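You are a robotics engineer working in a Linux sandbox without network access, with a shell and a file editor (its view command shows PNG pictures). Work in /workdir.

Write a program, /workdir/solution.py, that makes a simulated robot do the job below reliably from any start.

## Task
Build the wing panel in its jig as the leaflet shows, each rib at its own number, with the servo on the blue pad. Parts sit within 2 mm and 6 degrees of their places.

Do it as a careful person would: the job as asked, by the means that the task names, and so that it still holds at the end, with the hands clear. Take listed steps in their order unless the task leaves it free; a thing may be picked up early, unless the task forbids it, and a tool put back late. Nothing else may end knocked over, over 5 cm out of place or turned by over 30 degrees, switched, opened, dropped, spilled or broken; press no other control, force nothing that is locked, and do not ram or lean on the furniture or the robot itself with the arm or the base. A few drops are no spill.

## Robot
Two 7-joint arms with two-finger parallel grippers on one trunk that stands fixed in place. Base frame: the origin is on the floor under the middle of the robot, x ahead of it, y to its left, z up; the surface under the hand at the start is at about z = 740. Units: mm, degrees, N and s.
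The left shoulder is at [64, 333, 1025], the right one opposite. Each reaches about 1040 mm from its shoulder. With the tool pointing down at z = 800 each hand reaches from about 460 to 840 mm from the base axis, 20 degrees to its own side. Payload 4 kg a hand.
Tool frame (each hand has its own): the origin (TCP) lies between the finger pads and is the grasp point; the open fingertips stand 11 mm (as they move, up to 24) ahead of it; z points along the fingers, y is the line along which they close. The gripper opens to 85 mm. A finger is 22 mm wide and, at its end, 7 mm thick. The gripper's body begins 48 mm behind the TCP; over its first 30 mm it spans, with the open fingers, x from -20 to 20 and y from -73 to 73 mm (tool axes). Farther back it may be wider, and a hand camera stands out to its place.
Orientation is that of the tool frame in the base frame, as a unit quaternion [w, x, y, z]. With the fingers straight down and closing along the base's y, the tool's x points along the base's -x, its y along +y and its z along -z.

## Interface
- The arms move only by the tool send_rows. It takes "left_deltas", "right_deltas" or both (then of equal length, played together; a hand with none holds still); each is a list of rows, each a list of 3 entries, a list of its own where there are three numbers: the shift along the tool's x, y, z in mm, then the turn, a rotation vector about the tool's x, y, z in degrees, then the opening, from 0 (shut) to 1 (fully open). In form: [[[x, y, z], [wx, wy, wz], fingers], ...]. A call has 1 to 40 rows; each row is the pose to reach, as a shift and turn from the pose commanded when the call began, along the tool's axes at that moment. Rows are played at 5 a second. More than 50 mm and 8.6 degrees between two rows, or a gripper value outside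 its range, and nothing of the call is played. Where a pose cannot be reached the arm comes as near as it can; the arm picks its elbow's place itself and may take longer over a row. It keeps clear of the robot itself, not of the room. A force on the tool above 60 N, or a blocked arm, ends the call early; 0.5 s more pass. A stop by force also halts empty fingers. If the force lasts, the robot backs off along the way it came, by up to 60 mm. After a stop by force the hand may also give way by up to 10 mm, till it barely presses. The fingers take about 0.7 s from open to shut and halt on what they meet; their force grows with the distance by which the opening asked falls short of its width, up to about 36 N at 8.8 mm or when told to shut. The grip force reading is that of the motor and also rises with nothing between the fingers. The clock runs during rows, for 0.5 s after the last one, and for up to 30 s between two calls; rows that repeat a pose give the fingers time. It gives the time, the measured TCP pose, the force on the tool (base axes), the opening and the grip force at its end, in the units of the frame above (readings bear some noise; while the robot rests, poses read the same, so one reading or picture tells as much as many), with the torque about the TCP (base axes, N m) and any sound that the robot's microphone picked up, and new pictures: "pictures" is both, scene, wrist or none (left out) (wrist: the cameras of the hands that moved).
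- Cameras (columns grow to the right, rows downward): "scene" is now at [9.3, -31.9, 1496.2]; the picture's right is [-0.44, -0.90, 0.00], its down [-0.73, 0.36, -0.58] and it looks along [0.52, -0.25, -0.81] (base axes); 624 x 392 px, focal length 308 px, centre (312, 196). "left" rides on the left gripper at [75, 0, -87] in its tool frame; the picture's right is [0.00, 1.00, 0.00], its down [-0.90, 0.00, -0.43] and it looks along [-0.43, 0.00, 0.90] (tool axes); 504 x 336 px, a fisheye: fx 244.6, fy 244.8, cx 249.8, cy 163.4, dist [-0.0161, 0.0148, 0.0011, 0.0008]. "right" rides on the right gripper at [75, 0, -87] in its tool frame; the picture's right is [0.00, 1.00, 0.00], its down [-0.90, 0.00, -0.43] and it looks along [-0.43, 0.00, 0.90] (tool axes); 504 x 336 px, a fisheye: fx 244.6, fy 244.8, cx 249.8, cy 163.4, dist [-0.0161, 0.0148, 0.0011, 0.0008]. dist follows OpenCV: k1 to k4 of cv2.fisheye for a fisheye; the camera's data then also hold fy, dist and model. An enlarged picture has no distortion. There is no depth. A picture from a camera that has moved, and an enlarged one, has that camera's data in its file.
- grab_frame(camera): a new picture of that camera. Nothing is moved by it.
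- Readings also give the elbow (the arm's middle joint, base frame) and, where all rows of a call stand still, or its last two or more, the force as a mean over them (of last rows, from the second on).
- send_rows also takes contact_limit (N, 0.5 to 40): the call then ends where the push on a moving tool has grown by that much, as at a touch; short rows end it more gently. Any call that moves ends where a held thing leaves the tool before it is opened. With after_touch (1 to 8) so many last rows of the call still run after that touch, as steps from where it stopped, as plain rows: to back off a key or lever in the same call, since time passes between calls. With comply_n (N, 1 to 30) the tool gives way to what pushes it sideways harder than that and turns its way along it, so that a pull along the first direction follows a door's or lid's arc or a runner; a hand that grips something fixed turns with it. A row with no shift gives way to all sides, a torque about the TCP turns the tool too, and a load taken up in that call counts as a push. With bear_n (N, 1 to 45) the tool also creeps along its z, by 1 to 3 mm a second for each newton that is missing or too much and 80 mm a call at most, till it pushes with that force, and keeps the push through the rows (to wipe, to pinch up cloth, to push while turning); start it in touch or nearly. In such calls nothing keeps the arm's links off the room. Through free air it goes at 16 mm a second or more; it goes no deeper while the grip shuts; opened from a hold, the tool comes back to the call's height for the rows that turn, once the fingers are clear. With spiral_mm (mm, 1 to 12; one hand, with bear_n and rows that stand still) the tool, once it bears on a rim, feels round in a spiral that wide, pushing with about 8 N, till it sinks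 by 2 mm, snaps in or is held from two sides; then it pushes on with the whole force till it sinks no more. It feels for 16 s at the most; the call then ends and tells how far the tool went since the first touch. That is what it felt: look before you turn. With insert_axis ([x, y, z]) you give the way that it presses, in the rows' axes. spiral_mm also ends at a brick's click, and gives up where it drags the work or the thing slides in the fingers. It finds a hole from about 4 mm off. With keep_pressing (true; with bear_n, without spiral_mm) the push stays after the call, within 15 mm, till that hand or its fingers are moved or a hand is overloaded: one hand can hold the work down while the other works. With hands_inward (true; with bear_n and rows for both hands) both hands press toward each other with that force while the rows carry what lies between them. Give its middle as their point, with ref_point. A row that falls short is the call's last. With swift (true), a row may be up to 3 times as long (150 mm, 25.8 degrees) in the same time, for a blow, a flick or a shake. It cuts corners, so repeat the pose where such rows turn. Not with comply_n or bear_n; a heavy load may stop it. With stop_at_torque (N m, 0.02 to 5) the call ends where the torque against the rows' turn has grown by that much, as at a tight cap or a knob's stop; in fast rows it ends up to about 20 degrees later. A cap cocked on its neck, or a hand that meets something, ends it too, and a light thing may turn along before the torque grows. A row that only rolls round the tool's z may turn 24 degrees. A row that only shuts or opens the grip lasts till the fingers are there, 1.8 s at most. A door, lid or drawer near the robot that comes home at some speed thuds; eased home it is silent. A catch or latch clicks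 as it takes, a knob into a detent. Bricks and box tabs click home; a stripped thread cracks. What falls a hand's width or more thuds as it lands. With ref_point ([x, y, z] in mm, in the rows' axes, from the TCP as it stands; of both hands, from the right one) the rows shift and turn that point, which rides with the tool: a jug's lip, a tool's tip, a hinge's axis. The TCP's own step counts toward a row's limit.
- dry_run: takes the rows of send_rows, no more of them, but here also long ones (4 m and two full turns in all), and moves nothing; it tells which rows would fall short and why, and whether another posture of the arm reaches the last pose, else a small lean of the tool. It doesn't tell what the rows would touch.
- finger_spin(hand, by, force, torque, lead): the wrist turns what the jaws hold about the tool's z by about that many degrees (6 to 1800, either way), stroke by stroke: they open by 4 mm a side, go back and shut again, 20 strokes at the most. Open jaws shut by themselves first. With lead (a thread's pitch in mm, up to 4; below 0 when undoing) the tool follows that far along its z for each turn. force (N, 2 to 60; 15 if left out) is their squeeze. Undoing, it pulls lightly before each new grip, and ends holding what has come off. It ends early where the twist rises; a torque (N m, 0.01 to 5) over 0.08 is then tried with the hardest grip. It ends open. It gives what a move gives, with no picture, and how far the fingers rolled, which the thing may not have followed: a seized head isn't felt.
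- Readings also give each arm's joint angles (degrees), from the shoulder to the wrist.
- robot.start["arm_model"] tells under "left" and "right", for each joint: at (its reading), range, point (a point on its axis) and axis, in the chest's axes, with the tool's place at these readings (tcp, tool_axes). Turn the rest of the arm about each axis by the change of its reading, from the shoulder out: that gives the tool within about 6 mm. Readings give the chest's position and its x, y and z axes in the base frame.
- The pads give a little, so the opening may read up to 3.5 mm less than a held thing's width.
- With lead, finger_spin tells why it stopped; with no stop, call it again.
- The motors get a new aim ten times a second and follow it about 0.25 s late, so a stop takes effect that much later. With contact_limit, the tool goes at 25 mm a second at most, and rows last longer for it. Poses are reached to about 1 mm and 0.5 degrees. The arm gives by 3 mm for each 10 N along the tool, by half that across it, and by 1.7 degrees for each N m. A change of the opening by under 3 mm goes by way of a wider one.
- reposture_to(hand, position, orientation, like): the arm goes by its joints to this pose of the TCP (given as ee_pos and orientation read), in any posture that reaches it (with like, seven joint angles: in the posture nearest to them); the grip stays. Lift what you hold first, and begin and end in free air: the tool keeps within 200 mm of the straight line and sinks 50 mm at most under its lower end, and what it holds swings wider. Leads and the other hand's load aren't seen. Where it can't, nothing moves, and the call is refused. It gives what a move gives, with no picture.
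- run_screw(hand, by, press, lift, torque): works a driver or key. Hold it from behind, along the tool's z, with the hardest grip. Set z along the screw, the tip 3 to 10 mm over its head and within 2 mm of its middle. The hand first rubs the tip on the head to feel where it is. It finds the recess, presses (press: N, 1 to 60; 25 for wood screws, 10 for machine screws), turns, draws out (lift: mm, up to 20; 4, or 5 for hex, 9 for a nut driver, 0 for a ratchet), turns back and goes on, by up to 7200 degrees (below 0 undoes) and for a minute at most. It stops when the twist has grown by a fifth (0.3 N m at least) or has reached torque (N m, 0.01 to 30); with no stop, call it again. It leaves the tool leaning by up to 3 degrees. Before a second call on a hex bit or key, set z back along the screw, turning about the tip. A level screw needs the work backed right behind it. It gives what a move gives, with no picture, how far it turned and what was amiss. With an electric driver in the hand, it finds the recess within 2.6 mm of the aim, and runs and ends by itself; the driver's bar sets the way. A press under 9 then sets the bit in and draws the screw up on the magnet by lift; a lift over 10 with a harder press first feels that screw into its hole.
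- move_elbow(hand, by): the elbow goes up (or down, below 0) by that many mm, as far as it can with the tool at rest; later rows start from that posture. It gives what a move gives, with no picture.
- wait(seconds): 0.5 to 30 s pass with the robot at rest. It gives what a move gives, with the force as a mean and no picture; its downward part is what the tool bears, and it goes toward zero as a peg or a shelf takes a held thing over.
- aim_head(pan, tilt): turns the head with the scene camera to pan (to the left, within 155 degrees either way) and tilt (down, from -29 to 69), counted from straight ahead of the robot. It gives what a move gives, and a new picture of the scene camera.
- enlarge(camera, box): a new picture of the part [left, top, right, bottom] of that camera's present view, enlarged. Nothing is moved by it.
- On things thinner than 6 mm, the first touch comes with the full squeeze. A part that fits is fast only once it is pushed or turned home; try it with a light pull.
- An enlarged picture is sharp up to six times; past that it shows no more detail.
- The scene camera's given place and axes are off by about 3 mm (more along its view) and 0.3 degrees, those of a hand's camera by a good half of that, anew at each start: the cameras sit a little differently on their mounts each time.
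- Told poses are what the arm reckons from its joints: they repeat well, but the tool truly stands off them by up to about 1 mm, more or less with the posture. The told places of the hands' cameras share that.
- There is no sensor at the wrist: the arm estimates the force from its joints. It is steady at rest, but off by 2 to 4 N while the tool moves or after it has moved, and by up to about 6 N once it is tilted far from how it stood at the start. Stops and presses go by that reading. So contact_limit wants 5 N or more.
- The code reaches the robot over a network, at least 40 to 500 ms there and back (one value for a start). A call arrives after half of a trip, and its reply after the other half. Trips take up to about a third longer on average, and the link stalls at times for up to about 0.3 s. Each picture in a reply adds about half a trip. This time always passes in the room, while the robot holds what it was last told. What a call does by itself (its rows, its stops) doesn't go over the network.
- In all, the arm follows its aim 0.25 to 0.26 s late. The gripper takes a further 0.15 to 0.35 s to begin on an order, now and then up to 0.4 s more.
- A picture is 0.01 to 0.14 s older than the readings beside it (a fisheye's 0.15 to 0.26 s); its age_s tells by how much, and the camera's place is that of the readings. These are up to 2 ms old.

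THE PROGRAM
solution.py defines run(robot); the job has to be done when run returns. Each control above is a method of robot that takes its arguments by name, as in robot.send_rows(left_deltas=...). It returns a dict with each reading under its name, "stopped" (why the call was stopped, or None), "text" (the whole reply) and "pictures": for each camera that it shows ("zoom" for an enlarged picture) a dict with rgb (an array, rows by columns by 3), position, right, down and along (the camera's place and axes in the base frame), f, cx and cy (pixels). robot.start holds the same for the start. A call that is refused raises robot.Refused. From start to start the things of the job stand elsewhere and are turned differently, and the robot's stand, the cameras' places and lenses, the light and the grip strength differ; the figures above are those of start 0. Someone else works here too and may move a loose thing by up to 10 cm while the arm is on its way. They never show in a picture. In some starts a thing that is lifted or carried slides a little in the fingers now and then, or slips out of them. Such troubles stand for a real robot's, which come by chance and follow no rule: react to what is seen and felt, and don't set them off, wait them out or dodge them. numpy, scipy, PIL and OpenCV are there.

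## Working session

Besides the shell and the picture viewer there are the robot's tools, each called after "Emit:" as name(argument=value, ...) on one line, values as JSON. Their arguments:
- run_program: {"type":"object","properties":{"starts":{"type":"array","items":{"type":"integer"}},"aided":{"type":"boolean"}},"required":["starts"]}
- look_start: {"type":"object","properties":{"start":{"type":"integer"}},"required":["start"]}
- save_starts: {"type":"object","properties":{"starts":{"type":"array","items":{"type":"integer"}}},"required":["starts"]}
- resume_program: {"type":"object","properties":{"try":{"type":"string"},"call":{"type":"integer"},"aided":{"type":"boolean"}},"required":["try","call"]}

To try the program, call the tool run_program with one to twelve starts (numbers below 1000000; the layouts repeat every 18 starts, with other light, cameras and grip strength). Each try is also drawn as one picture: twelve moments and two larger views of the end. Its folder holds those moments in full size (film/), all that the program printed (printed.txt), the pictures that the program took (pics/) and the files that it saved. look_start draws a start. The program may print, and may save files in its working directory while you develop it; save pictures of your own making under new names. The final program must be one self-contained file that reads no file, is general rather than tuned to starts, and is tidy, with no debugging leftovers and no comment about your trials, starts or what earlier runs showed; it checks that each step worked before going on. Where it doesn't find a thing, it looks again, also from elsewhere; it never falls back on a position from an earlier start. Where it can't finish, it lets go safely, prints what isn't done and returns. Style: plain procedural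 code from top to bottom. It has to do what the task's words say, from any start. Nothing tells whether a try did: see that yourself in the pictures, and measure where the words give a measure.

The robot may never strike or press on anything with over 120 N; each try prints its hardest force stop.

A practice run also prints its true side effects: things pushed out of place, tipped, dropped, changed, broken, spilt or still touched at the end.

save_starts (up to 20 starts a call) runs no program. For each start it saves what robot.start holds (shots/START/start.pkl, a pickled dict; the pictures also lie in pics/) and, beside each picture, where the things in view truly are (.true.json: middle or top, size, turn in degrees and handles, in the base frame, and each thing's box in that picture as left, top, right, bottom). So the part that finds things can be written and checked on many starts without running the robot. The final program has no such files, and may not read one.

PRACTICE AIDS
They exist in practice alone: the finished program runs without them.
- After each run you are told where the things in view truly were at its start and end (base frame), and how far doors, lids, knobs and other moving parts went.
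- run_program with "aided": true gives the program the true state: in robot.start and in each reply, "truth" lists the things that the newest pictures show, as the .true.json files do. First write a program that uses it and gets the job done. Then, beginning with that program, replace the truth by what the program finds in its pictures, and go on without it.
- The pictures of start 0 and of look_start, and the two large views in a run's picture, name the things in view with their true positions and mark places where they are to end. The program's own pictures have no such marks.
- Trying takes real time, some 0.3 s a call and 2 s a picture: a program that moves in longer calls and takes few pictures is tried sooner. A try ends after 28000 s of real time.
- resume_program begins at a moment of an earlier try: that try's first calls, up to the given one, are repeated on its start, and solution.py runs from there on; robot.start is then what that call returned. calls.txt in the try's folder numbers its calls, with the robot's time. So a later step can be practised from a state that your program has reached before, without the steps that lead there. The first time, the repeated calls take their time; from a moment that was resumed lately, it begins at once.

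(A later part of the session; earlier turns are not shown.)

```bash
cd /workdir && python3 dev/build.py && cat src/a_head.py src/b_shapes.py src/c_fit.py
```

```text
1788 lines
"""Builds the wing panel in its jig.

The right hand fetches and sets the parts; the left hand's camera watches from the side.
Every pose is measured by fitting the edges of a model of the thing to the pictures.
Poses are 4 x 4 matrices in the base frame; lengths are in mm and angles in degrees.
"""
from collections import Counter
from functools import partial
from itertools import product

import cv2
import numpy as np
from scipy.ndimage import gaussian_filter1d
from scipy.optimize import least_squares
from scipy.spatial import cKDTree
from scipy.spatial.transform import Rotation

RANDOM = np.random.default_rng(0)
UP = np.array([0.0, 0.0, 1.0])
CORNERS = np.indices((2, 2, 2)).reshape(3, -1).T


# ---------------------------------------------------------------- poses

def shift(x, y=None, z=None):
    pose = np.eye(4)
    pose[:3, 3] = x if y is None else (x, y, z)
    return pose


def spin(vector):
    pose = np.eye(4)
    pose[:3, :3] = Rotation.from_rotvec(np.array(vector, float), degrees=True).as_matrix()
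    return pose


def roll(angle):
    return spin([angle, 0, 0])


def pitch(angle):
    return spin([0, angle, 0])


def yaw(angle):
    return spin([0, 0, angle])


def inverse(pose):
    return np.linalg.inv(pose)


def apply(pose, points):
    return np.asarray(points, float) @ pose[:3, :3].T + pose[:3, 3]


def turn_of(pose):
    return Rotation.from_matrix(pose[:3, :3]).as_rotvec(degrees=True)


def nudge(step, pivot):
    """The motion that turns about pivot by step[3:] and then shifts by step[:3]."""
    return shift(pivot + step[:3]) @ spin(step[3:]) @ shift(-pivot)


def length(vectors):
    return np.linalg.norm(vectors, axis=-1)


def unit(vectors):
    return vectors / (length(vectors)[..., None] + 1e-12)


def wrap(angle):
    return (angle + 180) % 360 - 180


def bearing(vector):
    return np.degrees(np.arctan2(vector[..., 1], vector[..., 0]))


def raised(pose, height):
    return shift(0, 0, height) @ pose


def line_pose(middle, way):
    """The pose at middle with its x axis along way and its y axis level."""
    return shift(middle) @ yaw(bearing(way)) @ pitch(-np.degrees(np.arcsin(unit(way)[2])))


def level_line(pose):
    return line_pose(pose[:3, 3], pose[:3, 0])


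def roll_of(pose):
    return np.degrees(np.arctan2(pose[2, 1], pose[2, 2]))


def spread(shifts, turns, pose=np.eye(4)):
    """Covariance of a pose that is unsure by so much along and about the axes of pose."""
    axes = np.kron(np.eye(2), pose[:3, :3])
    return axes @ np.diag(np.r_[np.ones(3) * shifts, np.ones(3) * turns] ** 2) @ axes.T


# ---------------------------------------------------------------- shapes

def prism(outline, axis, low, high, pose=np.eye(4)):
    """A solid: an outline in two of the axes, drawn out from low to high along the third."""
    outline = np.array(outline, np.float32)
    if cv2.contourArea(outline, True) < 0:
        outline = outline[::-1]
    corner = outline.min(0)
    size = np.ceil(np.ptp(outline, axis=0) * 4).astype(int) + 1
    filled = np.zeros(size[::-1], np.uint8)
    cv2.fillPoly(filled, [np.round((outline - corner) * 4).astype(np.int32)], 1)
    return dict(outline=outline.astype(float), axis=axis, pose=pose, filled=filled,
                low=np.insert(corner, axis, low), high=np.insert(outline.max(0), axis, high))


def block(x, y, z, pose=np.eye(4)):
    """A solid box between the pairs of limits x, y and z."""
    low, high = np.sort([x, y, z], axis=1).T.astype(float)
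    outline = np.array([[low[0], low[1]], [high[0], low[1]], [high[0], high[1]], [low[0], high[1]]])
    return dict(outline=outline, axis=2, pose=pose, filled=None, low=low, high=high)


def edge_points(solid, spacing):
    """Rows of point, way along the edge and the normals of the two faces that meet there."""
    axis, outline = solid['axis'], solid['outline']
    ends = solid['low'][axis], solid['high'][axis]
    sides = np.roll(outline, -1, 0) - outline
    normals = np.insert(unit(sides[:, ::-1] * [1, -1]), axis, 0, 1)
    edges = []
    for i, (corner, side) in enumerate(zip(outline, sides)):
        for end, sign in zip(ends, (-1, 1)):
            edges.append((np.insert(corner, axis, end), np.insert(side, axis, 0),
                          normals[i], sign * np.eye(3)[axis]))
        if normals[i - 1] @ np.insert(side, axis, 0) < 0:
            edges.append((np.insert(corner, axis, ends[0]), (ends[1] - ends[0]) * np.eye(3)[axis],
                          normals[i - 1], normals[i]))
    rows = []
    for start, way, first, second in edges:
        count = max(2, round(length(way) / spacing)) if length(way) > 2.4 else 0
        rows += [[start + way * (i + 1) / (count + 1), way / (count + 1), first, second] for i in range(count)]
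    rows = np.array(rows) @ solid['pose'][:3, :3].T
    rows[:, 0] += solid['pose'][:3, 3]
    return rows


def within(solid, points):
    """Whether points, given in the solid's own axes, lie inside its outline."""
    if solid['filled'] is None:
        return np.ones(points.shape[:-1], bool)
    cells = np.round(np.delete(points - solid['low'], solid['axis'], -1) * 4).astype(int)
    cells = np.clip(cells, 0, np.array(solid['filled'].shape[::-1]) - 1)
    return solid['filled'][cells[..., 1], cells[..., 0]] > 0


def core_points(solid):
    """Points along the middle of a solid."""
    size = solid['high'] - solid['low']
    counts = np.maximum(1, np.round(size / 5)).astype(int)
    steps = [low + (np.arange(n) + 0.5) * extent / n for low, extent, n in zip(solid['low'], size, counts)]
    points = np.stack(np.meshgrid(*steps), -1).reshape(-1, 3)
    inner = [within(solid, points + offset) for offset in np.r_[np.eye(3), -np.eye(3)]]
    return apply(solid['pose'], points[np.all(inner, 0)])


def body(name, solids, spacing=4.0, **more):
    edges = np.concatenate([edge_points(solid, spacing) for solid in solids])
    size = np.ptp(edges[:, 0], axis=0)
    return dict(name=name, solids=solids, edges=edges, size=size, pose=None, **more)


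def notch(middle, width, rim, floor, chamfer=0.8):
    """The outline of a notch with a lead-in, from left to right."""
    lead = rim + np.sign(floor - rim) * min(2.0, abs(floor - rim) / 2)
    half = [(-width / 2 - chamfer, rim), (-width / 2, lead), (-width / 2, floor)]
    return [(middle + x, z) for x, z in half + [(-x, z) for x, z in half[::-1]]]


# ---------------------------------------------------------------- the kit, as drawn
# Jig axes: the origin is on the board where station 5 crosses the dark comb; x runs along
# the ribs towards their tails and y towards station 1. A part's origin is the middle of
# its bounding box, with x along it and z up as it sits in the jig.

SPAN = 344.0
STATIONS = 152.0 - 38.0 * np.arange(9)
SEAT, MAT, TABLE = 10.0, -18.0, -27.0
NOSE = -42.0
RED_LINE, LEADING_LINE, TRAILING_LINE = 52.0, -46.45, 113.85
SWEEP = np.degrees(np.arctan2(6, 38))
PAD = shift(26.5, 19, 13)
STAND = shift(-130, 100, MAT)
RIB_RACK = {3: (102, 265), 1: (102, 305), 4: (102, 345), 2: (102, 385),
            8: (-82, 245), 6: (-82, 285), 9: (-82, 325), 5: (-82, 365), 7: (-82, 405)}
BOARD = block((-74.6, 174.6), (-194.5, 194.5), (MAT, 0))
GROUND = [BOARD, block((-160, 200), (-440, 440), (TABLE, MAT)), block((-200, 500), (-1000, 450), (-100, TABLE))]
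KEEP_OUT = np.array([[(232, -300, TABLE), (-45, 478, TABLE)], [(600, 370, 260), (600, 900, 110)]])
END_FOR_END = [np.eye(4), yaw(180)]
ANY_SIDE_UP = [turn @ roll(angle) for turn in END_FOR_END for angle in (0, 90, 180, 270)]


def make_part(name, kind, colour, solids, place, rack, alike=(np.eye(4),)):
    """place and rack are the poses of the middle of the part's underside, in jig axes."""
    part = body(name, solids, kind=kind, colour=colour, alike=alike)
    half = shift(0, 0, part['size'][2] / 2)
    part.update(place=place @ half, rack=rack @ half, core=core_points(solids[0]),
                handle=edge_points(solids[0], 2)[:, 0], bite=11.0, grip=None, tried=[], sought=[])
    return part


def make_strip(name, kind, colour, section, line, floor, rack_y, alike=(np.eye(4),), sweep=0.0):
    section = np.array(section, float)
    solid = prism(section - (section.min(0) + section.max(0)) / 2, 0, -SPAN / 2, SPAN / 2)
    return make_part(name, kind, colour, [solid], shift(line, 0, floor) @ yaw(90 - sweep),
                     shift(20, rack_y, -6), alike)


def make_square(name, colour, side, line, floor, rack_y):
    section = [(0, 0), (side, 0), (side, side), (0, side)]
    return make_strip(name, 'top', colour, section, line, floor, rack_y, ANY_SIDE_UP)


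def make_comb(name, colour, width, height, depth, line, rack_y):
    top = [point for y in STATIONS[::-1] for point in notch(y, 3.6, height, height - depth)]
    outline = [(-SPAN / 2, 0), (-SPAN / 2, height)] + top + [(SPAN / 2, height), (SPAN / 2, 0)]
    solid = prism(np.array(outline) - [0, height / 2], 1, -width / 2, width / 2)
    return make_part(name, 'comb', colour, [solid], shift(line, 0, SEAT) @ yaw(90),
                     shift(20, rack_y, -6), END_FOR_END)


def make_rib(number):
    chord = 176.0 - 6 * number
    top = [(0, 9), (3, 11.6), (7, 14.2), (11.5, 16.2), (16.2, 17.8), (17, 14), (21.4, 14), (22.2, 19.1), (30, 20.5)]
    top += notch(42, 5.5, 21, 16) + [(55, 20.8)] + notch(66, 4.5, 20.2, 16)
    tail = [(62 + t * (chord - 62), 20.4 - 15.4 * t ** 1.47) for t in (0.3, 0.5, 0.75, 1)] + [(chord, 0)]
    bottom = [(0, 0)] + notch(42, 5.5, 0, 6) + notch(94, 3.5, 0, 4.5)
    solid = prism(np.array(top + tail + bottom[::-1]) - [chord / 2, 10.5], 1, -1.5, 1.5)
    return make_part(f'rib {number}', 'rib', 'ply', [solid], shift(NOSE + chord / 2, STATIONS[number - 1], SEAT),
                     shift(*RIB_RACK[number], -10))


def make_servo():
    """A tray with the servo's body on it; the fingers take the body alone."""
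    solids = [block((-16.7, 16.7), (-23.1, 23.1), (-6, -3)), block((-10.7, 10.7), (-8.1, 8.1), (-3, 6))]
    servo = make_part('servo', 'servo', 'teal', solids, PAD @ yaw(90), STAND @ shift(0, 0, 8), END_FOR_END)
    servo.update(core=core_points(solids[1]), handle=edge_points(solids[1], 2)[:, 0], bite=6.0)
    return servo


def make_parts():
    """The parts in the order of the leaflet."""
    leading = [(-4, 0), (2.5, 0), (4, 3.5), (2, 7), (-4, 9)]
    trailing = [(-9, 0), (9, 0), (9, 5), (-9, 2)]
    return [make_comb('dark comb', 'walnut', 5, 13, 7, 0, -263),
            make_comb('red comb', 'red', 3, 9, 4.5, RED_LINE, -292),
            make_strip('leading edge', 'edge', 'balsa', leading, LEADING_LINE, SEAT, -232),
            make_strip('trailing edge', 'edge', 'balsa', trailing, TRAILING_LINE, SEAT, -328, sweep=SWEEP),
            *[make_rib(number) for number in range(1, 10)],
            make_servo(),
            make_square('carbon spar', 'carbon', 5, 0, SEAT + 16, -364),
            make_square('front stringer', 'spruce', 4, NOSE + 19.2, SEAT + 14, -393),
            make_square('rear stringer', 'spruce', 4, NOSE + 66, SEAT + 16, -422)]


def make_holders():
    """The orange holders as blocks, their outer edges and their middles."""
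    blocks, corners, middles = [], [], []
    for line, width, top, sweep in ((LEADING_LINE, 8, 15, 0), (0, 5, 17, 0), (RED_LINE, 3, 16, 0),
                                    (TRAILING_LINE, 18, 15, SWEEP)):
        for end in (0, 180):
            pose = shift(line, 0, 0) @ yaw(end - sweep)
            outer, inner = width / 2 + 3.7, width / 2 + 1.2
            blocks += [block((-outer, outer), (160, 175.7), (0, SEAT), pose),
                       block((-outer, outer), (173.2, 175.7), (SEAT, top), pose),
                       block((inner, outer), (160, 173.2), (SEAT, top), pose),
                       block((-inner, -outer), (160, 173.2), (SEAT, top), pose)]
            edges = edge_points(block((-outer, outer), (160, 175.7), (0, top), pose), 4)
            x, y, z = apply(inverse(pose), edges[:, 0]).T
            corners.append(edges[(z > 0.1) & ((y > 160.1) | (np.abs(x) > outer - 0.1))])
            middles.append(apply(pose, [0, 168, top]))
    return blocks, corners, middles


def make_rests(parts):
    """The little blocks on the mat on which the parts are laid out, with and without their lips."""
    rests, floors = [], []
    for part in parts:
        span, width, height = part['size']
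        x, y, floor = part['rack'][:3, 3] - (0, 0, height / 2)
        spots, half, lip = {'servo': ([0], (10, 12), 0),
                            'rib': ([30 - span / 2, 108 - span / 2], (5.5, 6.2), 5)
                            }.get(part['kind'], ([-135, 135], (5.5, width / 2 + 4.7), 3))
        for spot in spots:
            sides = (x + spot - half[0], x + spot + half[0]), (y - half[1], y + half[1])
            rests.append(block(*sides, (MAT, floor + lip)))
            floors.append(block(*sides, (MAT, floor)))
    return rests, floors


def make_jig(parts):
    """The board with its printed station lines, the holders, the pad and the rests."""
    rim = edge_points(BOARD, 8)
    lines = [[(x, y, 0), (3, 0, 0), UP, UP] for y in STATIONS for x in np.arange(-38, 101 + y * 6 / 38, 8)]
    holders, corners, middles = make_holders()
    pad = block((-18, 18), (-12, 12), (-PAD[2, 3], 0), PAD)
    rests, floors = make_rests(parts)
    jig = body('jig', [BOARD, pad] + holders + rests, holders=middles, floors=floors + GROUND,
               core=core_points(pad))
    mat = edge_points(GROUND[1], 4)[:, 0]
    sides = [block((x, x), (-194.5, 194.5), (MAT, 0)) for x in (-74.6, 174.6)]
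    sides += [block((-74.6, 174.6), (y, y), (MAT, 0)) for y in (-194.5, 194.5)]
    jig.update(posts=np.concatenate([jig['edges'][:, 0], mat[mat[:, 2] > MAT - 0.1] - 2 * UP]),
               masks=sides + jig['solids'][1:],
               edges=np.concatenate([rim[rim[:, 0, 2] > -0.1], np.array(lines, float)] + corners))
    return jig

# ---------------------------------------------------------------- pictures and edge fitting

def project(view, points):
    local = (points - view['pose'][:3, 3]) @ view['pose'][:3, :3]
    radius = length(local[..., :2]) + 1e-9
    if view['dist'] is None:
        scale = 1 / np.maximum(local[..., 2], 1e-3)
    else:
        angle = np.arctan2(radius, local[..., 2])
        scale = angle * np.polyval(np.r_[view['dist'][::-1], 1], angle ** 2) / radius
    return view['centre'] + view['focal'] * local[..., :2] * scale[..., None]


def in_picture(view, pixels, border=3):
    size = np.array(view['image'].shape[1::-1])
    inside = np.all((pixels > border) & (pixels < size - border), -1)
    return inside if view['dist'] is None else inside & (length(pixels - view['centre']) < 245)


def sample(image, pixels):
    count = pixels.size // 2
    grid = np.resize(np.r_[pixels.ravel() - 0.5, 0, 0].astype(np.float32), (count // 512 + 1, 512, 2))
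    values = cv2.remap(image, grid, None, cv2.INTER_LINEAR, borderMode=cv2.BORDER_REPLICATE)
    return values.reshape(-1, *image.shape[2:])[:count].reshape(pixels.shape[:-1] + image.shape[2:])


def hidden(eye, points, things, margin=0.0):
    """Whether a solid of the things, grown by margin, stands between the eye and each point."""
    covered = np.zeros(len(points), bool)
    for thing in things:
        for solid in thing['solids']:
            back = inverse(thing['pose'] @ solid['pose'])
            start = apply(back, eye)
            ways = apply(back, points) - start + 1e-9
            cuts = (np.array([solid['low'] - margin, solid['high'] + margin])[:, None] - start) / ways
            enter = cuts.min(0).max(1)
            leave = np.minimum(cuts.max(0).min(1), 1 - (0.3 + margin) / length(ways))
            hit = np.nonzero((enter > 0) & (leave > enter) & ~covered)[0]
            depths = enter[hit, None] + (leave - enter)[hit, None] * np.linspace(0, 1, 6)
            covered[hit] = within(solid, start + depths[..., None] * ways[hit, None]).any(1)
    return covered


def visible_edges(view, thing, pose, others):
    """The edge points of the thing that show in the view."""
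    edges = thing['edges'] @ pose[:3, :3].T
    edges[:, 0] += pose[:3, 3]
    eye = view['pose'][:3, 3]
    sight = unit(eye - edges[:, 0])
    facing = np.einsum('nij,nj->ni', edges[:, 2:], sight)
    bend = np.sum(edges[:, 2] * edges[:, 3], 1)
    outline = (facing.max(1) > 0) & (facing.min(1) <= 0)
    crease = (facing.min(1) > 0.1) & (bend < 0.5)
    end_on = np.abs(np.sum(unit(edges[:, 1]) * sight, 1)) > 0.97
    keep = (outline | crease | (bend > 0.99999)) & ~end_on & in_picture(view, project(view, edges[:, 0]))
    keep &= sight @ view['pose'][:3, 2] < -0.2
    edges, outline = edges[keep], outline[keep]
    lifted = edges[:, 0] + 0.4 * unit(edges[:, 2] + edges[:, 3])
    keep = ~hidden(eye, lifted, [dict(thing, pose=pose)]) & ~hidden(eye, lifted, view['hands'], 1.5)
    keep &= ~hidden(eye, lifted, others)
    return edges[keep], outline[keep]


def edge_evidence(view, thing, pose, others, pivot, doubt):
    """For each visible edge point: how a pose step moves it across its edge in the picture,
    and the offsets and strengths of the picture's edges near it."""
    edges, outline = visible_edges(view, thing, pose, others)
    if len(edges) == 0:
        return np.zeros((0, 6)), np.zeros((0, 5)), np.zeros((0, 5)), np.zeros(0, bool)
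    points = edges[:, 0]
    pixels = project(view, points)
    slopes = np.stack([project(view, points + 0.1 * axis) - pixels for axis in np.eye(3)], -1) * 10
    along = np.einsum('nij,nj->ni', slopes, edges[:, 1])
    across = unit(along[:, ::-1] * [1, -1])
    gain = np.einsum('ni,nij->nj', across, slopes)
    outward = np.where(np.sum(gain * (edges[:, 2] + edges[:, 3]), 1) < 0, -1, 1)[:, None]
    across, gain = across * outward, gain * outward
    rates = np.c_[gain, np.radians(np.cross(points - pivot, gain))]
    reach = np.clip(2.5 * np.sqrt(np.sum(rates @ doubt * rates, 1)) + 2, 4, 30)
    offsets = np.arange(-reach.max() - 2, reach.max() + 2, 0.5)
    taps = unit(along) * np.minimum(0.6 * length(along), 1.5)[:, None]
    line = pixels[:, None] + offsets[:, None] * across[:, None]
    colours = sum(sample(view['image'], line + tap * taps[:, None]) for tap in (-1, 0, 1)) / 3
    level = gaussian_filter1d(colours.mean(2), 4, 1) + 25
    strength = length(gaussian_filter1d(colours, 1.3, 1, order=1)) / level
    printed = np.sum(edges[:, 2] * edges[:, 3], 1) > 0.99999
    strength[printed] = 12 * gaussian_filter1d(colours[printed].mean(2), 2.2, 1, order=2) / level[printed]
    before, at, after = strength[:, :-2], strength[:, 1:-1], strength[:, 2:]
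    peaks = (at > before) & (at >= after) & (at > 0) & (np.abs(offsets[1:-1]) < reach[:, None])
    peaks &= in_picture(view, line[:, 1:-1], 2)
    weights = np.where(peaks, at ** 2 / (at ** 2 + 0.035 ** 2), 0)
    places = offsets[1:-1] + 0.25 * (before - after) / np.minimum(before - 2 * at + after, -1e-9)
    best = np.argsort(-weights, 1)[:, :5]
    weights = np.take_along_axis(weights, best, 1) * np.where(outline | printed, 1, 0.5)[:, None]
    return rates, np.take_along_axis(np.clip(places, -99, 99), best, 1), weights, outline | printed


def best_step(rates, places, weights, doubt, centre, search, tries):
    """The pose step that lays the most edge points on edges, from many trial steps at once."""
    stiffness = np.linalg.inv(doubt)
    steps = RANDOM.multivariate_normal(np.zeros(6), search, tries)
    steps[0] = 0
    products = (rates[:, :, None] * rates[:, None, :]).reshape(-1, 36)
    for blur in (3.0, 2.4, 1.9, 1.5, 1.2, 1.0, 0.8, 0.7, 0.6, 0.6)[(0 if tries > 1 else 4):]:
        closeness = weights * np.exp(-0.5 * ((places - (steps @ rates.T)[..., None]) / blur) ** 2)
        total = closeness.sum(2)
        trust = total / (total + 0.25) / (blur ** 2 + 1)
        aims = (closeness * places).sum(2) / (total + 1e-9)
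        normal = (trust @ products).reshape(-1, 6, 6) + stiffness
        steps = np.linalg.solve(normal, ((trust * aims) @ rates + stiffness @ centre)[..., None])[..., 0]
    matches = (weights * np.exp(-0.5 * ((places - (steps @ rates.T)[..., None]) / 0.9) ** 2)).max(2)
    best = np.argmax(matches.sum(1) - np.sum((steps - centre) @ stiffness * (steps - centre), 1))
    return steps[best], matches[best], np.linalg.inv(normal[best])


def reduced(view, pose, doubt):
    """The view at a scale that suits how unsure the pose is."""
    sharpness = view['focal'][0] / length(pose[:3, 3] - view['pose'][:3, 3])
    factor = 2 ** int(np.log2(max(1, sharpness * max(0.45, np.sqrt(np.trace(doubt[:3, :3]) / 3) / 4))))
    if factor > 1 and factor not in view:
        image = cv2.resize(view['image'], None, fx=1 / factor, fy=1 / factor, interpolation=cv2.INTER_AREA)
        view[factor] = dict(image=image, focal=view['focal'] / factor, centre=view['centre'] / factor)
    return {**view, **view.get(factor, {})}


def fit(thing, guess, doubt, views, others, pivot=None, tries=60):
    """Fit the thing's edges to the views. Gives the pose, the share of its outline that was
    found and the covariance that is left."""
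    pivot = guess[:3, 3] if pivot is None else pivot
    total, result = np.zeros(6), dict(pose=guess, share=0.0, count=0, doubt=doubt)
    wide = np.trace(doubt[:3, :3]) > 20
    for narrowing, count in ((1, tries), (12, 12), (100, 1)) if wide else ((1, tries), (25, 1)):
        search = doubt / narrowing
        found = [edge_evidence(reduced(view, guess, search), thing, result['pose'], others, pivot + total[:3], search)
                 for view in views]
        rates, places, weights, outline = (np.concatenate(column) for column in zip(*found))
        if outline.sum() < 8:
            return dict(result, share=0.0, count=0)
        step, matches, left = best_step(rates, places, weights, doubt, -total, search, count)
        result = dict(pose=nudge(step, pivot + total[:3]) @ result['pose'], share=matches[outline].mean(),
                      count=outline.sum(), doubt=left)
        total += step
    return result
```

```bash
cd /workdir && cat src/d_hand.py src/e_motion.py src/f_look.py
```

```text
# ---------------------------------------------------------------- the hands

BENCH = 740.0
UPPER_ARM, FOREARM, WRIST = 420.0, 314.0, 309.5
CAMERA = np.array([75.0, 0.0, -87.0])


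def fingertip(gap):
    """How far the fingertips stand ahead of the TCP at this opening."""
    return np.interp(gap, [0, 10, 34, 60, 85], [24, 23.8, 22.5, 18.5, 11])


def gripper_boxes(gap):
    """Low and high corners of the pads, their backs, knuckles, links, the body and the camera."""
    tip, half = fingertip(gap), gap / 2
    boxes = [((-20, 20), (-73, 73), (-80, -48)), ((-57, 45), (-45, 45), (-300, -80)), ((62, 100), (-45, 45), (-120, -90))]
    for side in (-1, 1):
        boxes += [((-11, 11), (side * half, side * (half + 6.5)), (tip - 38, tip)),
                  ((-7, 7), (side * half, side * (half + 13.5)), (tip - 38, tip - 5)),
                  ((-14, 14), (side * half, side * (half + 22)), (tip - 50, tip - 36)),
                  ((-18, 18), (side * half * 0.6, side * min(73, half + 46)), (-60, tip - 52))]
    return np.min(boxes, 2), np.max(boxes, 2)


def gripper(pose, gap):
    return dict(pose=pose, solids=[block(*zip(low, high)) for low, high in zip(*gripper_boxes(gap))])


def told_pose(reply, hand):
    pose = shift(reply[hand + '_ee_pos'])
    pose[:3, :3] = Rotation.from_quat(np.roll(reply[hand + '_orientation'], -1)).as_matrix()
    return pose


def make_view(picture, reply):
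    pose = shift(picture['position'])
    pose[:3, :3] = Rotation.from_matrix(np.c_[picture['right'], picture['down'], picture['along']]).as_matrix()
    fisheye = picture.get('model') == 'fisheye'
    return dict(image=picture['rgb'].astype(np.float32), pose=pose,
                dist=np.array(picture['dist']) if fisheye else None,
                focal=np.array([picture['f'], picture['fy'] if fisheye else picture['f']]),
                centre=np.array([picture['cx'], picture['cy']]),
                hands=[gripper(told_pose(reply, hand), reply[hand + '_finger_gap']) for hand in ('left', 'right')])


# ---------------------------------------------------------------- moving
# The cell is a dict with the robot, its last reply, the jig, the parts and each hand's state.

class Setback(Exception):
    """A step went wrong, and the part has to be looked for again."""


def pointing(heading, tilt=0.0):
    """The tool with its camera towards heading, tilted that way from straight down."""
    return yaw(heading) @ pitch(-tilt) @ roll(180)


def swing_and_heading(pose):
    swing = unit(np.cross(-UP, pose[:3, 2])) * np.degrees(np.arccos(np.clip(-pose[2, 2], -1, 1)))
    return swing, bearing((spin(-swing) @ pose)[:3, 0])


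def wrist(cell, hand, pose):
    """Where the wrist is for a pose of the tool, seen from the shoulder."""
    return pose[:3, 3] - WRIST * pose[:3, 2] - cell[hand]['shoulder']


def twist(cell, hand, pose):
    """About how far the last joint is turned at a pose of the tool."""
    return wrap(swing_and_heading(pose)[1] - bearing(wrist(cell, hand, pose)))


def reachable(cell, hand, pose):
    offset = wrist(cell, hand, pose)
    span = length(offset)
    if not 255 < span < 716 or offset[0] < 110 or abs(twist(cell, hand, pose)) > 150:
        return False
    droop = np.arccos((span ** 2 + FOREARM ** 2 - UPPER_ARM ** 2) / (2 * span * FOREARM))
    forearm = np.cos(droop) * offset / span - np.sin(droop) * unit(UP - offset * offset[2] / span ** 2)
    elbow_ahead = (offset - FOREARM * forearm)[:2] @ unit(offset[:2])
    return forearm @ pose[:3, 2] > -0.33 and elbow_ahead > 0.2 * UPPER_ARM


def tool_pose(cell, hand):
    return told_pose(cell['reply'], hand)


def finger_gap(cell, hand):
    return cell['reply'][hand + '_finger_gap']


def waypoints(cell, hand, target, step, load=None):
    """Poses that go straight to the target, turning the way that the last joint allows.
    With a load (its middle, in tool axes) it is the load that goes straight and stays level."""
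    start, pivot = cell[hand]['aim'], np.zeros(3) if load is None else load
    (swing, heading), (last_swing, last_heading) = swing_and_heading(start), swing_and_heading(target)
    joint = cell['reply'][hand + '_joint angles'][6] * (1 if hand == 'right' else -1)
    turn = wrap(last_heading - heading)
    if abs(turn) > 20:
        wanted = twist(cell, hand, target) - joint + wrap(bearing(wrist(cell, hand, target))
                                                          - bearing(wrist(cell, hand, start)))
        turn = wanted + wrap(turn - wanted)
    carried = 0 if load is None else turn
    last_swing = apply(yaw(-carried), last_swing)
    first, last = apply(start, pivot), apply(target, pivot)
    angle = abs(turn) + length(last_swing - swing)
    count = int(max((length(last - first) + np.radians(angle) * length(pivot)) / step, angle / 8)) + 1
    return [shift(first + t * (last - first)) @ yaw(t * carried) @ spin(swing + t * (last_swing - swing))
            @ pointing(heading + t * (turn - carried)) @ shift(-pivot) for t in np.arange(1, count + 1) / count]


def play(cell, hand, path, **options):
    """Play a path; gives the reason if it was cut short. The aim is the pose that the arm was
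    last told, drawn towards its readings."""
    arm = cell[hand]
    steps = [inverse(arm['aim']) @ pose for pose in path]
    rows = [[step[:3, 3].tolist(), turn_of(step).tolist(), arm['opening'] / 85] for step in steps]
    cell['reply'] = cell['robot'].send_rows(**{hand + '_deltas': rows}, **options)
    error = inverse(path[-1]) @ tool_pose(cell, hand)
    off = max(length(error[:3, 3]), 2.2 * length(turn_of(error)))
    share = 1.0 if cell['reply']['stopped'] or off > 1.8 else 0.3
    arm['aim'] = path[-1] @ shift(share * error[:3, 3]) @ spin(share * turn_of(error))
    return cell['reply']['stopped'] or ('out of reach' if off > 8 else None)


def follow(cell, hand, path, **options):
    """Play a path of any length; gives the reason if it was stopped."""
    for first in range(0, len(path), 22):
        stopped = play(cell, hand, path[max(0, first - 1):first + 22], **options)
        if stopped:
            return stopped
    return None


def move(cell, hand, target, opening=None, step=40.0, load=None):
    if opening is not None:
        cell[hand]['opening'] = float(np.clip(opening, 0, 85))
    return follow(cell, hand, waypoints(cell, hand, target, step, load) + [target] * 2)


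def roll_hand(cell, hand, angle):
    """Turn the hand about the line of its fingers."""
    start, count = cell[hand]['aim'], int(abs(angle) / 8) + 1
    return follow(cell, hand, [start @ yaw(angle * min(1, (i + 1) / count)) for i in range(count + 2)])


def creep(cell, hand, target, limit=8.0):
    """Go slowly to the target. Gives the reason if a touch or a slip has ended the move."""
    return follow(cell, hand, waypoints(cell, hand, target, 2.0), contact_limit=limit)


def set_fingers(cell, hand, opening):
    cell[hand]['opening'] = float(np.clip(opening, 0, 85))
    play(cell, hand, [cell[hand]['aim']] * 4)


def contorted(cell):
    """Whether the right elbow has swung round behind the shoulder."""
    joints = cell['reply']['right_joint angles']
    return joints[1] < -5 or max(abs(joints[0]), abs(joints[2])) > 110


def unwind(cell):
    """Bring the right arm back into its ordinary posture, high above the bench."""
    now = cell['right']['aim']
    move(cell, 'right', raised(now, max(0, BENCH + 240 - now[2, 3])))
    cell['reply'] = cell['robot'].reposture_to(hand='right', position=[450, -330, BENCH + 290],
                                               orientation=[0, 1, 0, 0], like=[0, 20, 0, 95, 0, 65, 0])
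    cell['right']['aim'] = tool_pose(cell, 'right')


def travel(cell, target, opening):
    """Take the empty right hand to the target, above all that stands on the bench; whether it got there."""
    level = cell['jig']['pose'][2, 3] + 95
    for _ in range(2):
        if contorted(cell):
            unwind(cell)
        now = cell['right']['aim']
        if length(now[:2, 3] - target[:2, 3]) > 5 or length(turn_of(inverse(now) @ target)) > 5:
            if now[2, 3] < level - 10:
                move(cell, 'right', raised(now, level - now[2, 3]))
            if target[2, 3] < level - 10:
                move(cell, 'right', raised(target, level - target[2, 3]), opening)
        if not contorted(cell):
            stopped = move(cell, 'right', target, opening)
            if not contorted(cell):
                return not stopped
    return False


def park_left(cell):
    park = shift(420, 480, 1080) @ pointing(-90, 50)
    now = cell['left']['aim']
    if length(now[:3, 3] - park[:3, 3]) > 20 and length(turn_of(inverse(now) @ park)) > 60:
        move(cell, 'left', shift(park[:3, 3] - now[:3, 3]) @ now)
    if length(turn_of(inverse(now) @ park)) + length(now[:3, 3] - park[:3, 3]) > 20:
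        move(cell, 'left', park, opening=85)


# ---------------------------------------------------------------- keeping clear

def placed(cell, but=()):
    """The jig and the parts whose pose is known."""
    return [cell['jig']] + [part for part in cell['parts'] if part['pose'] is not None
                            and not any(part is other for other in but)]


def core_of(part, pose=None):
    return apply(part['pose'] if pose is None else pose, part['core'])


def apart(part, pose, other):
    """The largest distance between the part's points in two poses."""
    return length(apply(pose, part['edges'][:, 0]) - apply(other, part['edges'][:, 0])).max()


def gap_between(part, pose, other):
    """The distance, seen from above, between the middles of the part at a pose and of another one."""
    return cKDTree(core_of(other)[:, :2]).query(core_of(part, pose)[:, :2])[0].min()


def obstacle_points(things):
    return np.concatenate([apply(thing['pose'], thing.get('posts', thing['edges'][:, 0])) for thing in things])


def ground_height(points, floors=GROUND):
    """The height of the board, mat or bench under points in jig axes."""
    height = np.full(points.shape[:-1], -1000.0)
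    for solid in floors[::-1]:
        over = np.all((points[..., :2] > solid['low'][:2]) & (points[..., :2] < solid['high'][:2]), -1)
        height[over] = solid['high'][2]
    return height


def box_distances(lows, highs, points):
    """Distances from points to boxes, below zero inside."""
    beyond = np.maximum(lows[:, None] - points, points - highs[:, None])
    return length(np.maximum(beyond, 0)) + np.minimum(beyond.max(-1), 0)


def clearance(cell, pose, gap, points):
    """The room between the gripper and the points or the zones to keep out of, and its
    height above the ground."""
    lows, highs = gripper_boxes(gap)
    local = apply(inverse(pose), points)
    local = local[np.all(np.abs(local - (10, 0, -60)) < (120, 100, 115), 1)]
    corners = (lows[:, None] + CORNERS * (highs - lows)[:, None] + (CORNERS - 0.5) * (2, 2, 0)).reshape(-1, 3)
    corners = apply(inverse(cell['jig']['pose']) @ pose, corners)
    room = min(box_distances(lows, highs, local).min(initial=99), box_distances(*KEEP_OUT, corners).min())
    return room, np.min(corners[:, 2] - ground_height(corners))

# ---------------------------------------------------------------- looking

def hand_view(cell, hand, picture):
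    """A view from a hand's picture, with the camera where it truly sits on the hand."""
    view = make_view(picture, cell['reply'])
    tool = tool_pose(cell, hand)
    view.update(told=view['pose'], pose=tool @ cell[hand]['mount'] @ inverse(tool) @ view['pose'])
    return view


def snap(cell, hand):
    return hand_view(cell, hand, cell['robot'].grab_frame(camera=hand)['pictures'][hand])


def zoom(cell, hand, view, points):
    """An enlarged view of the points, from the hand that has not moved since it gave view."""
    pixels = project(view, points)
    size = np.array(view['image'].shape[1::-1])
    half = np.clip(np.ptp(pixels, axis=0).max() / 2 + 8, 42, size[1] / 2)
    middle = np.clip((pixels.min(0) + pixels.max(0)) / 2, half, size - half)
    box = np.r_[middle - half, middle + half].astype(int).tolist()
    enlarged = hand_view(cell, hand, cell['robot'].enlarge(camera=hand, box=box)['pictures']['zoom'])
    enlarged['pose'] = view['pose'] @ inverse(view['told']) @ enlarged['told']
    return enlarged


def camera_at(place, heading, tilt):
    """The pose of the tool that puts its camera at the place."""
    return shift(place) @ pointing(heading, tilt) @ shift(-CAMERA)


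def fit_jig(cell, view, doubt):
    jig = cell['jig']
    return fit(jig, jig['pose'], doubt, [view], placed(cell)[1:], pivot=view['pose'][:3, 3])


def anchor(cell, view):
    """The view with its camera's place refined from the jig, if enough of that shows."""
    found = fit_jig(cell, view, spread(1.2, 0.2))
    if found['share'] > 0.5 and found['count'] > 25:
        return dict(view, pose=cell['jig']['pose'] @ inverse(found['pose']) @ view['pose'], plain=view)
    return view


def look(cell, target, slant, along=None, distance=220.0):
    """A view of the target from the right hand. The line of sight leans as nearly as it can
    by slant (x and y, as sines), and the way along is laid across the picture."""
    obstacles = obstacle_points(placed(cell))
    now = swing_and_heading(cell['right']['aim'])[1]
    options = []
    for heading in range(-180, 180, 15):
        for tilt in (-20, -10, 0, 10, 20, 30, 40, 50, 60):
            sight = pointing(heading, tilt)[:3, :3] @ unit(np.array([-0.3, 0, 0.95]))
            cost = length(sight[:2] - slant) + abs(wrap(heading - now)) / 1500 + abs(tilt) / 600
            cost += 0 if along is None else 0.4 * abs(np.cos(np.radians(heading - bearing(along))))
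            options.append((cost, camera_at(target - distance * sight, heading, tilt)))
    for _, pose in sorted(options, key=lambda option: option[0]):
        if reachable(cell, 'right', pose) and min(clearance(cell, pose, 85, obstacles)) > 20:
            travel(cell, pose, 85)
            return [anchor(cell, snap(cell, 'right'))]
    return []


# ---------------------------------------------------------------- finding the jig

def jig_guesses(cell, view):
    """Poses of the jig at which its orange holders and blue pad line up with a view."""
    cells = np.stack(np.meshgrid(np.arange(150, 1050, 3.0), np.arange(-900, 900, 3.0)), -1)
    pixels = project(view, np.insert(cells, 2, BENCH - TABLE + 13, -1))
    red, green, blue = np.moveaxis(sample(view['image'], pixels) + 8, -1, 0)
    shown = in_picture(view, pixels)
    orange = cv2.blur(np.clip(2 * np.log(red / green) - 0.6, 0, 1) * shown * (green > blue), (3, 3))
    bluish = cv2.blur(np.clip(2 * np.log(blue / red) - 0.2, 0, 1) * shown * (blue > green), (5, 5))
    marks = [(orange, holder) for holder in cell['jig']['holders']] + [(bluish, PAD[:3, 3])]
    guesses = []
    for angle in range(-180, 180, 2):
        score = 0
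        for colour, mark in marks:
            x, y, _ = np.round(apply(yaw(angle), mark) / 3).astype(int)
            score = score + np.roll(np.minimum(colour, 0.5), (-y, -x), (0, 1))
        best = np.unravel_index(np.argmax(score), score.shape)
        guesses.append((score[best], shift(*cells[best], BENCH - TABLE) @ yaw(angle)))
    return [pose for _, pose in sorted(guesses, key=lambda guess: -guess[0])[:3]]


def find_jig(cell):
    """Look over the bench from one place after another until the jig shows."""
    jig = cell['jig']
    for x, y in ((520, -320), (520, -560), (520, -80), (680, -320), (520, 120)):
        move(cell, 'right', camera_at([x, y, BENCH + 430], 0, 20), opening=85)
        view = snap(cell, 'right')
        fits = [fit(jig, guess, spread(5, (0.3, 0.3, 1.5)), [view], []) for guess in jig_guesses(cell, view)]
        best = max(fits, key=lambda found: found['share'] * found['count'])
        if best['share'] > 0.5 and best['count'] > 120:
            jig['pose'] = best['pose']
            return True
    return False


def calibrate(cell):
    """Measure the jig, and how the right camera sits on its hand, from three sides and a touch."""
    jig, arm = cell['jig'], cell['right']
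    sights = []
    for heading, x, y in ((-90, 40, -40), (90, 40, 40), (0, 70, 0)):
        move(cell, 'right', jig['pose'] @ camera_at([x, y, 250], heading, 12))
        view = snap(cell, 'right')
        found = fit_jig(cell, view, spread(4, 0.5))
        if found['share'] > 0.5:
            sights.append((tool_pose(cell, 'right'), found['pose']))
    touched = touch_board(cell)

    def misfits(steps):
        pose, mount = nudge(steps[:6], jig['pose'][:3, 3]) @ jig['pose'], nudge(steps[6:], CAMERA)
        errors = [steps[6:9] / 2.5, steps[9:] / 0.25, pose[2, :2] / 0.001]
        for tool, seen in sights:
            error = inverse(pose) @ tool @ mount @ inverse(tool) @ seen
            errors += [error[:3, 3] / 0.4, turn_of(error) / 0.1]
        if touched is not None:
            errors.append([apply(inverse(pose), touched)[2] / 0.1])
        return np.concatenate(errors)

    steps = least_squares(misfits, np.zeros(12)).x
    jig['pose'] = nudge(steps[:6], jig['pose'][:3, 3]) @ jig['pose']
    arm['mount'] = nudge(steps[6:], CAMERA)
    return len(sights) > 1


def touch_board(cell):
    """The point at which the shut fingertips feel the board."""
    spot = cell['jig']['pose'] @ shift(-20, -19, 12 + fingertip(0)) @ pointing(0)
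    touched = travel(cell, spot, 0) and creep(cell, 'right', raised(spot, -22), limit=6)
    tip = apply(tool_pose(cell, 'right'), [0, 0, fingertip(0)])
    move(cell, 'right', raised(spot, 60))
    return tip if touched else None
```

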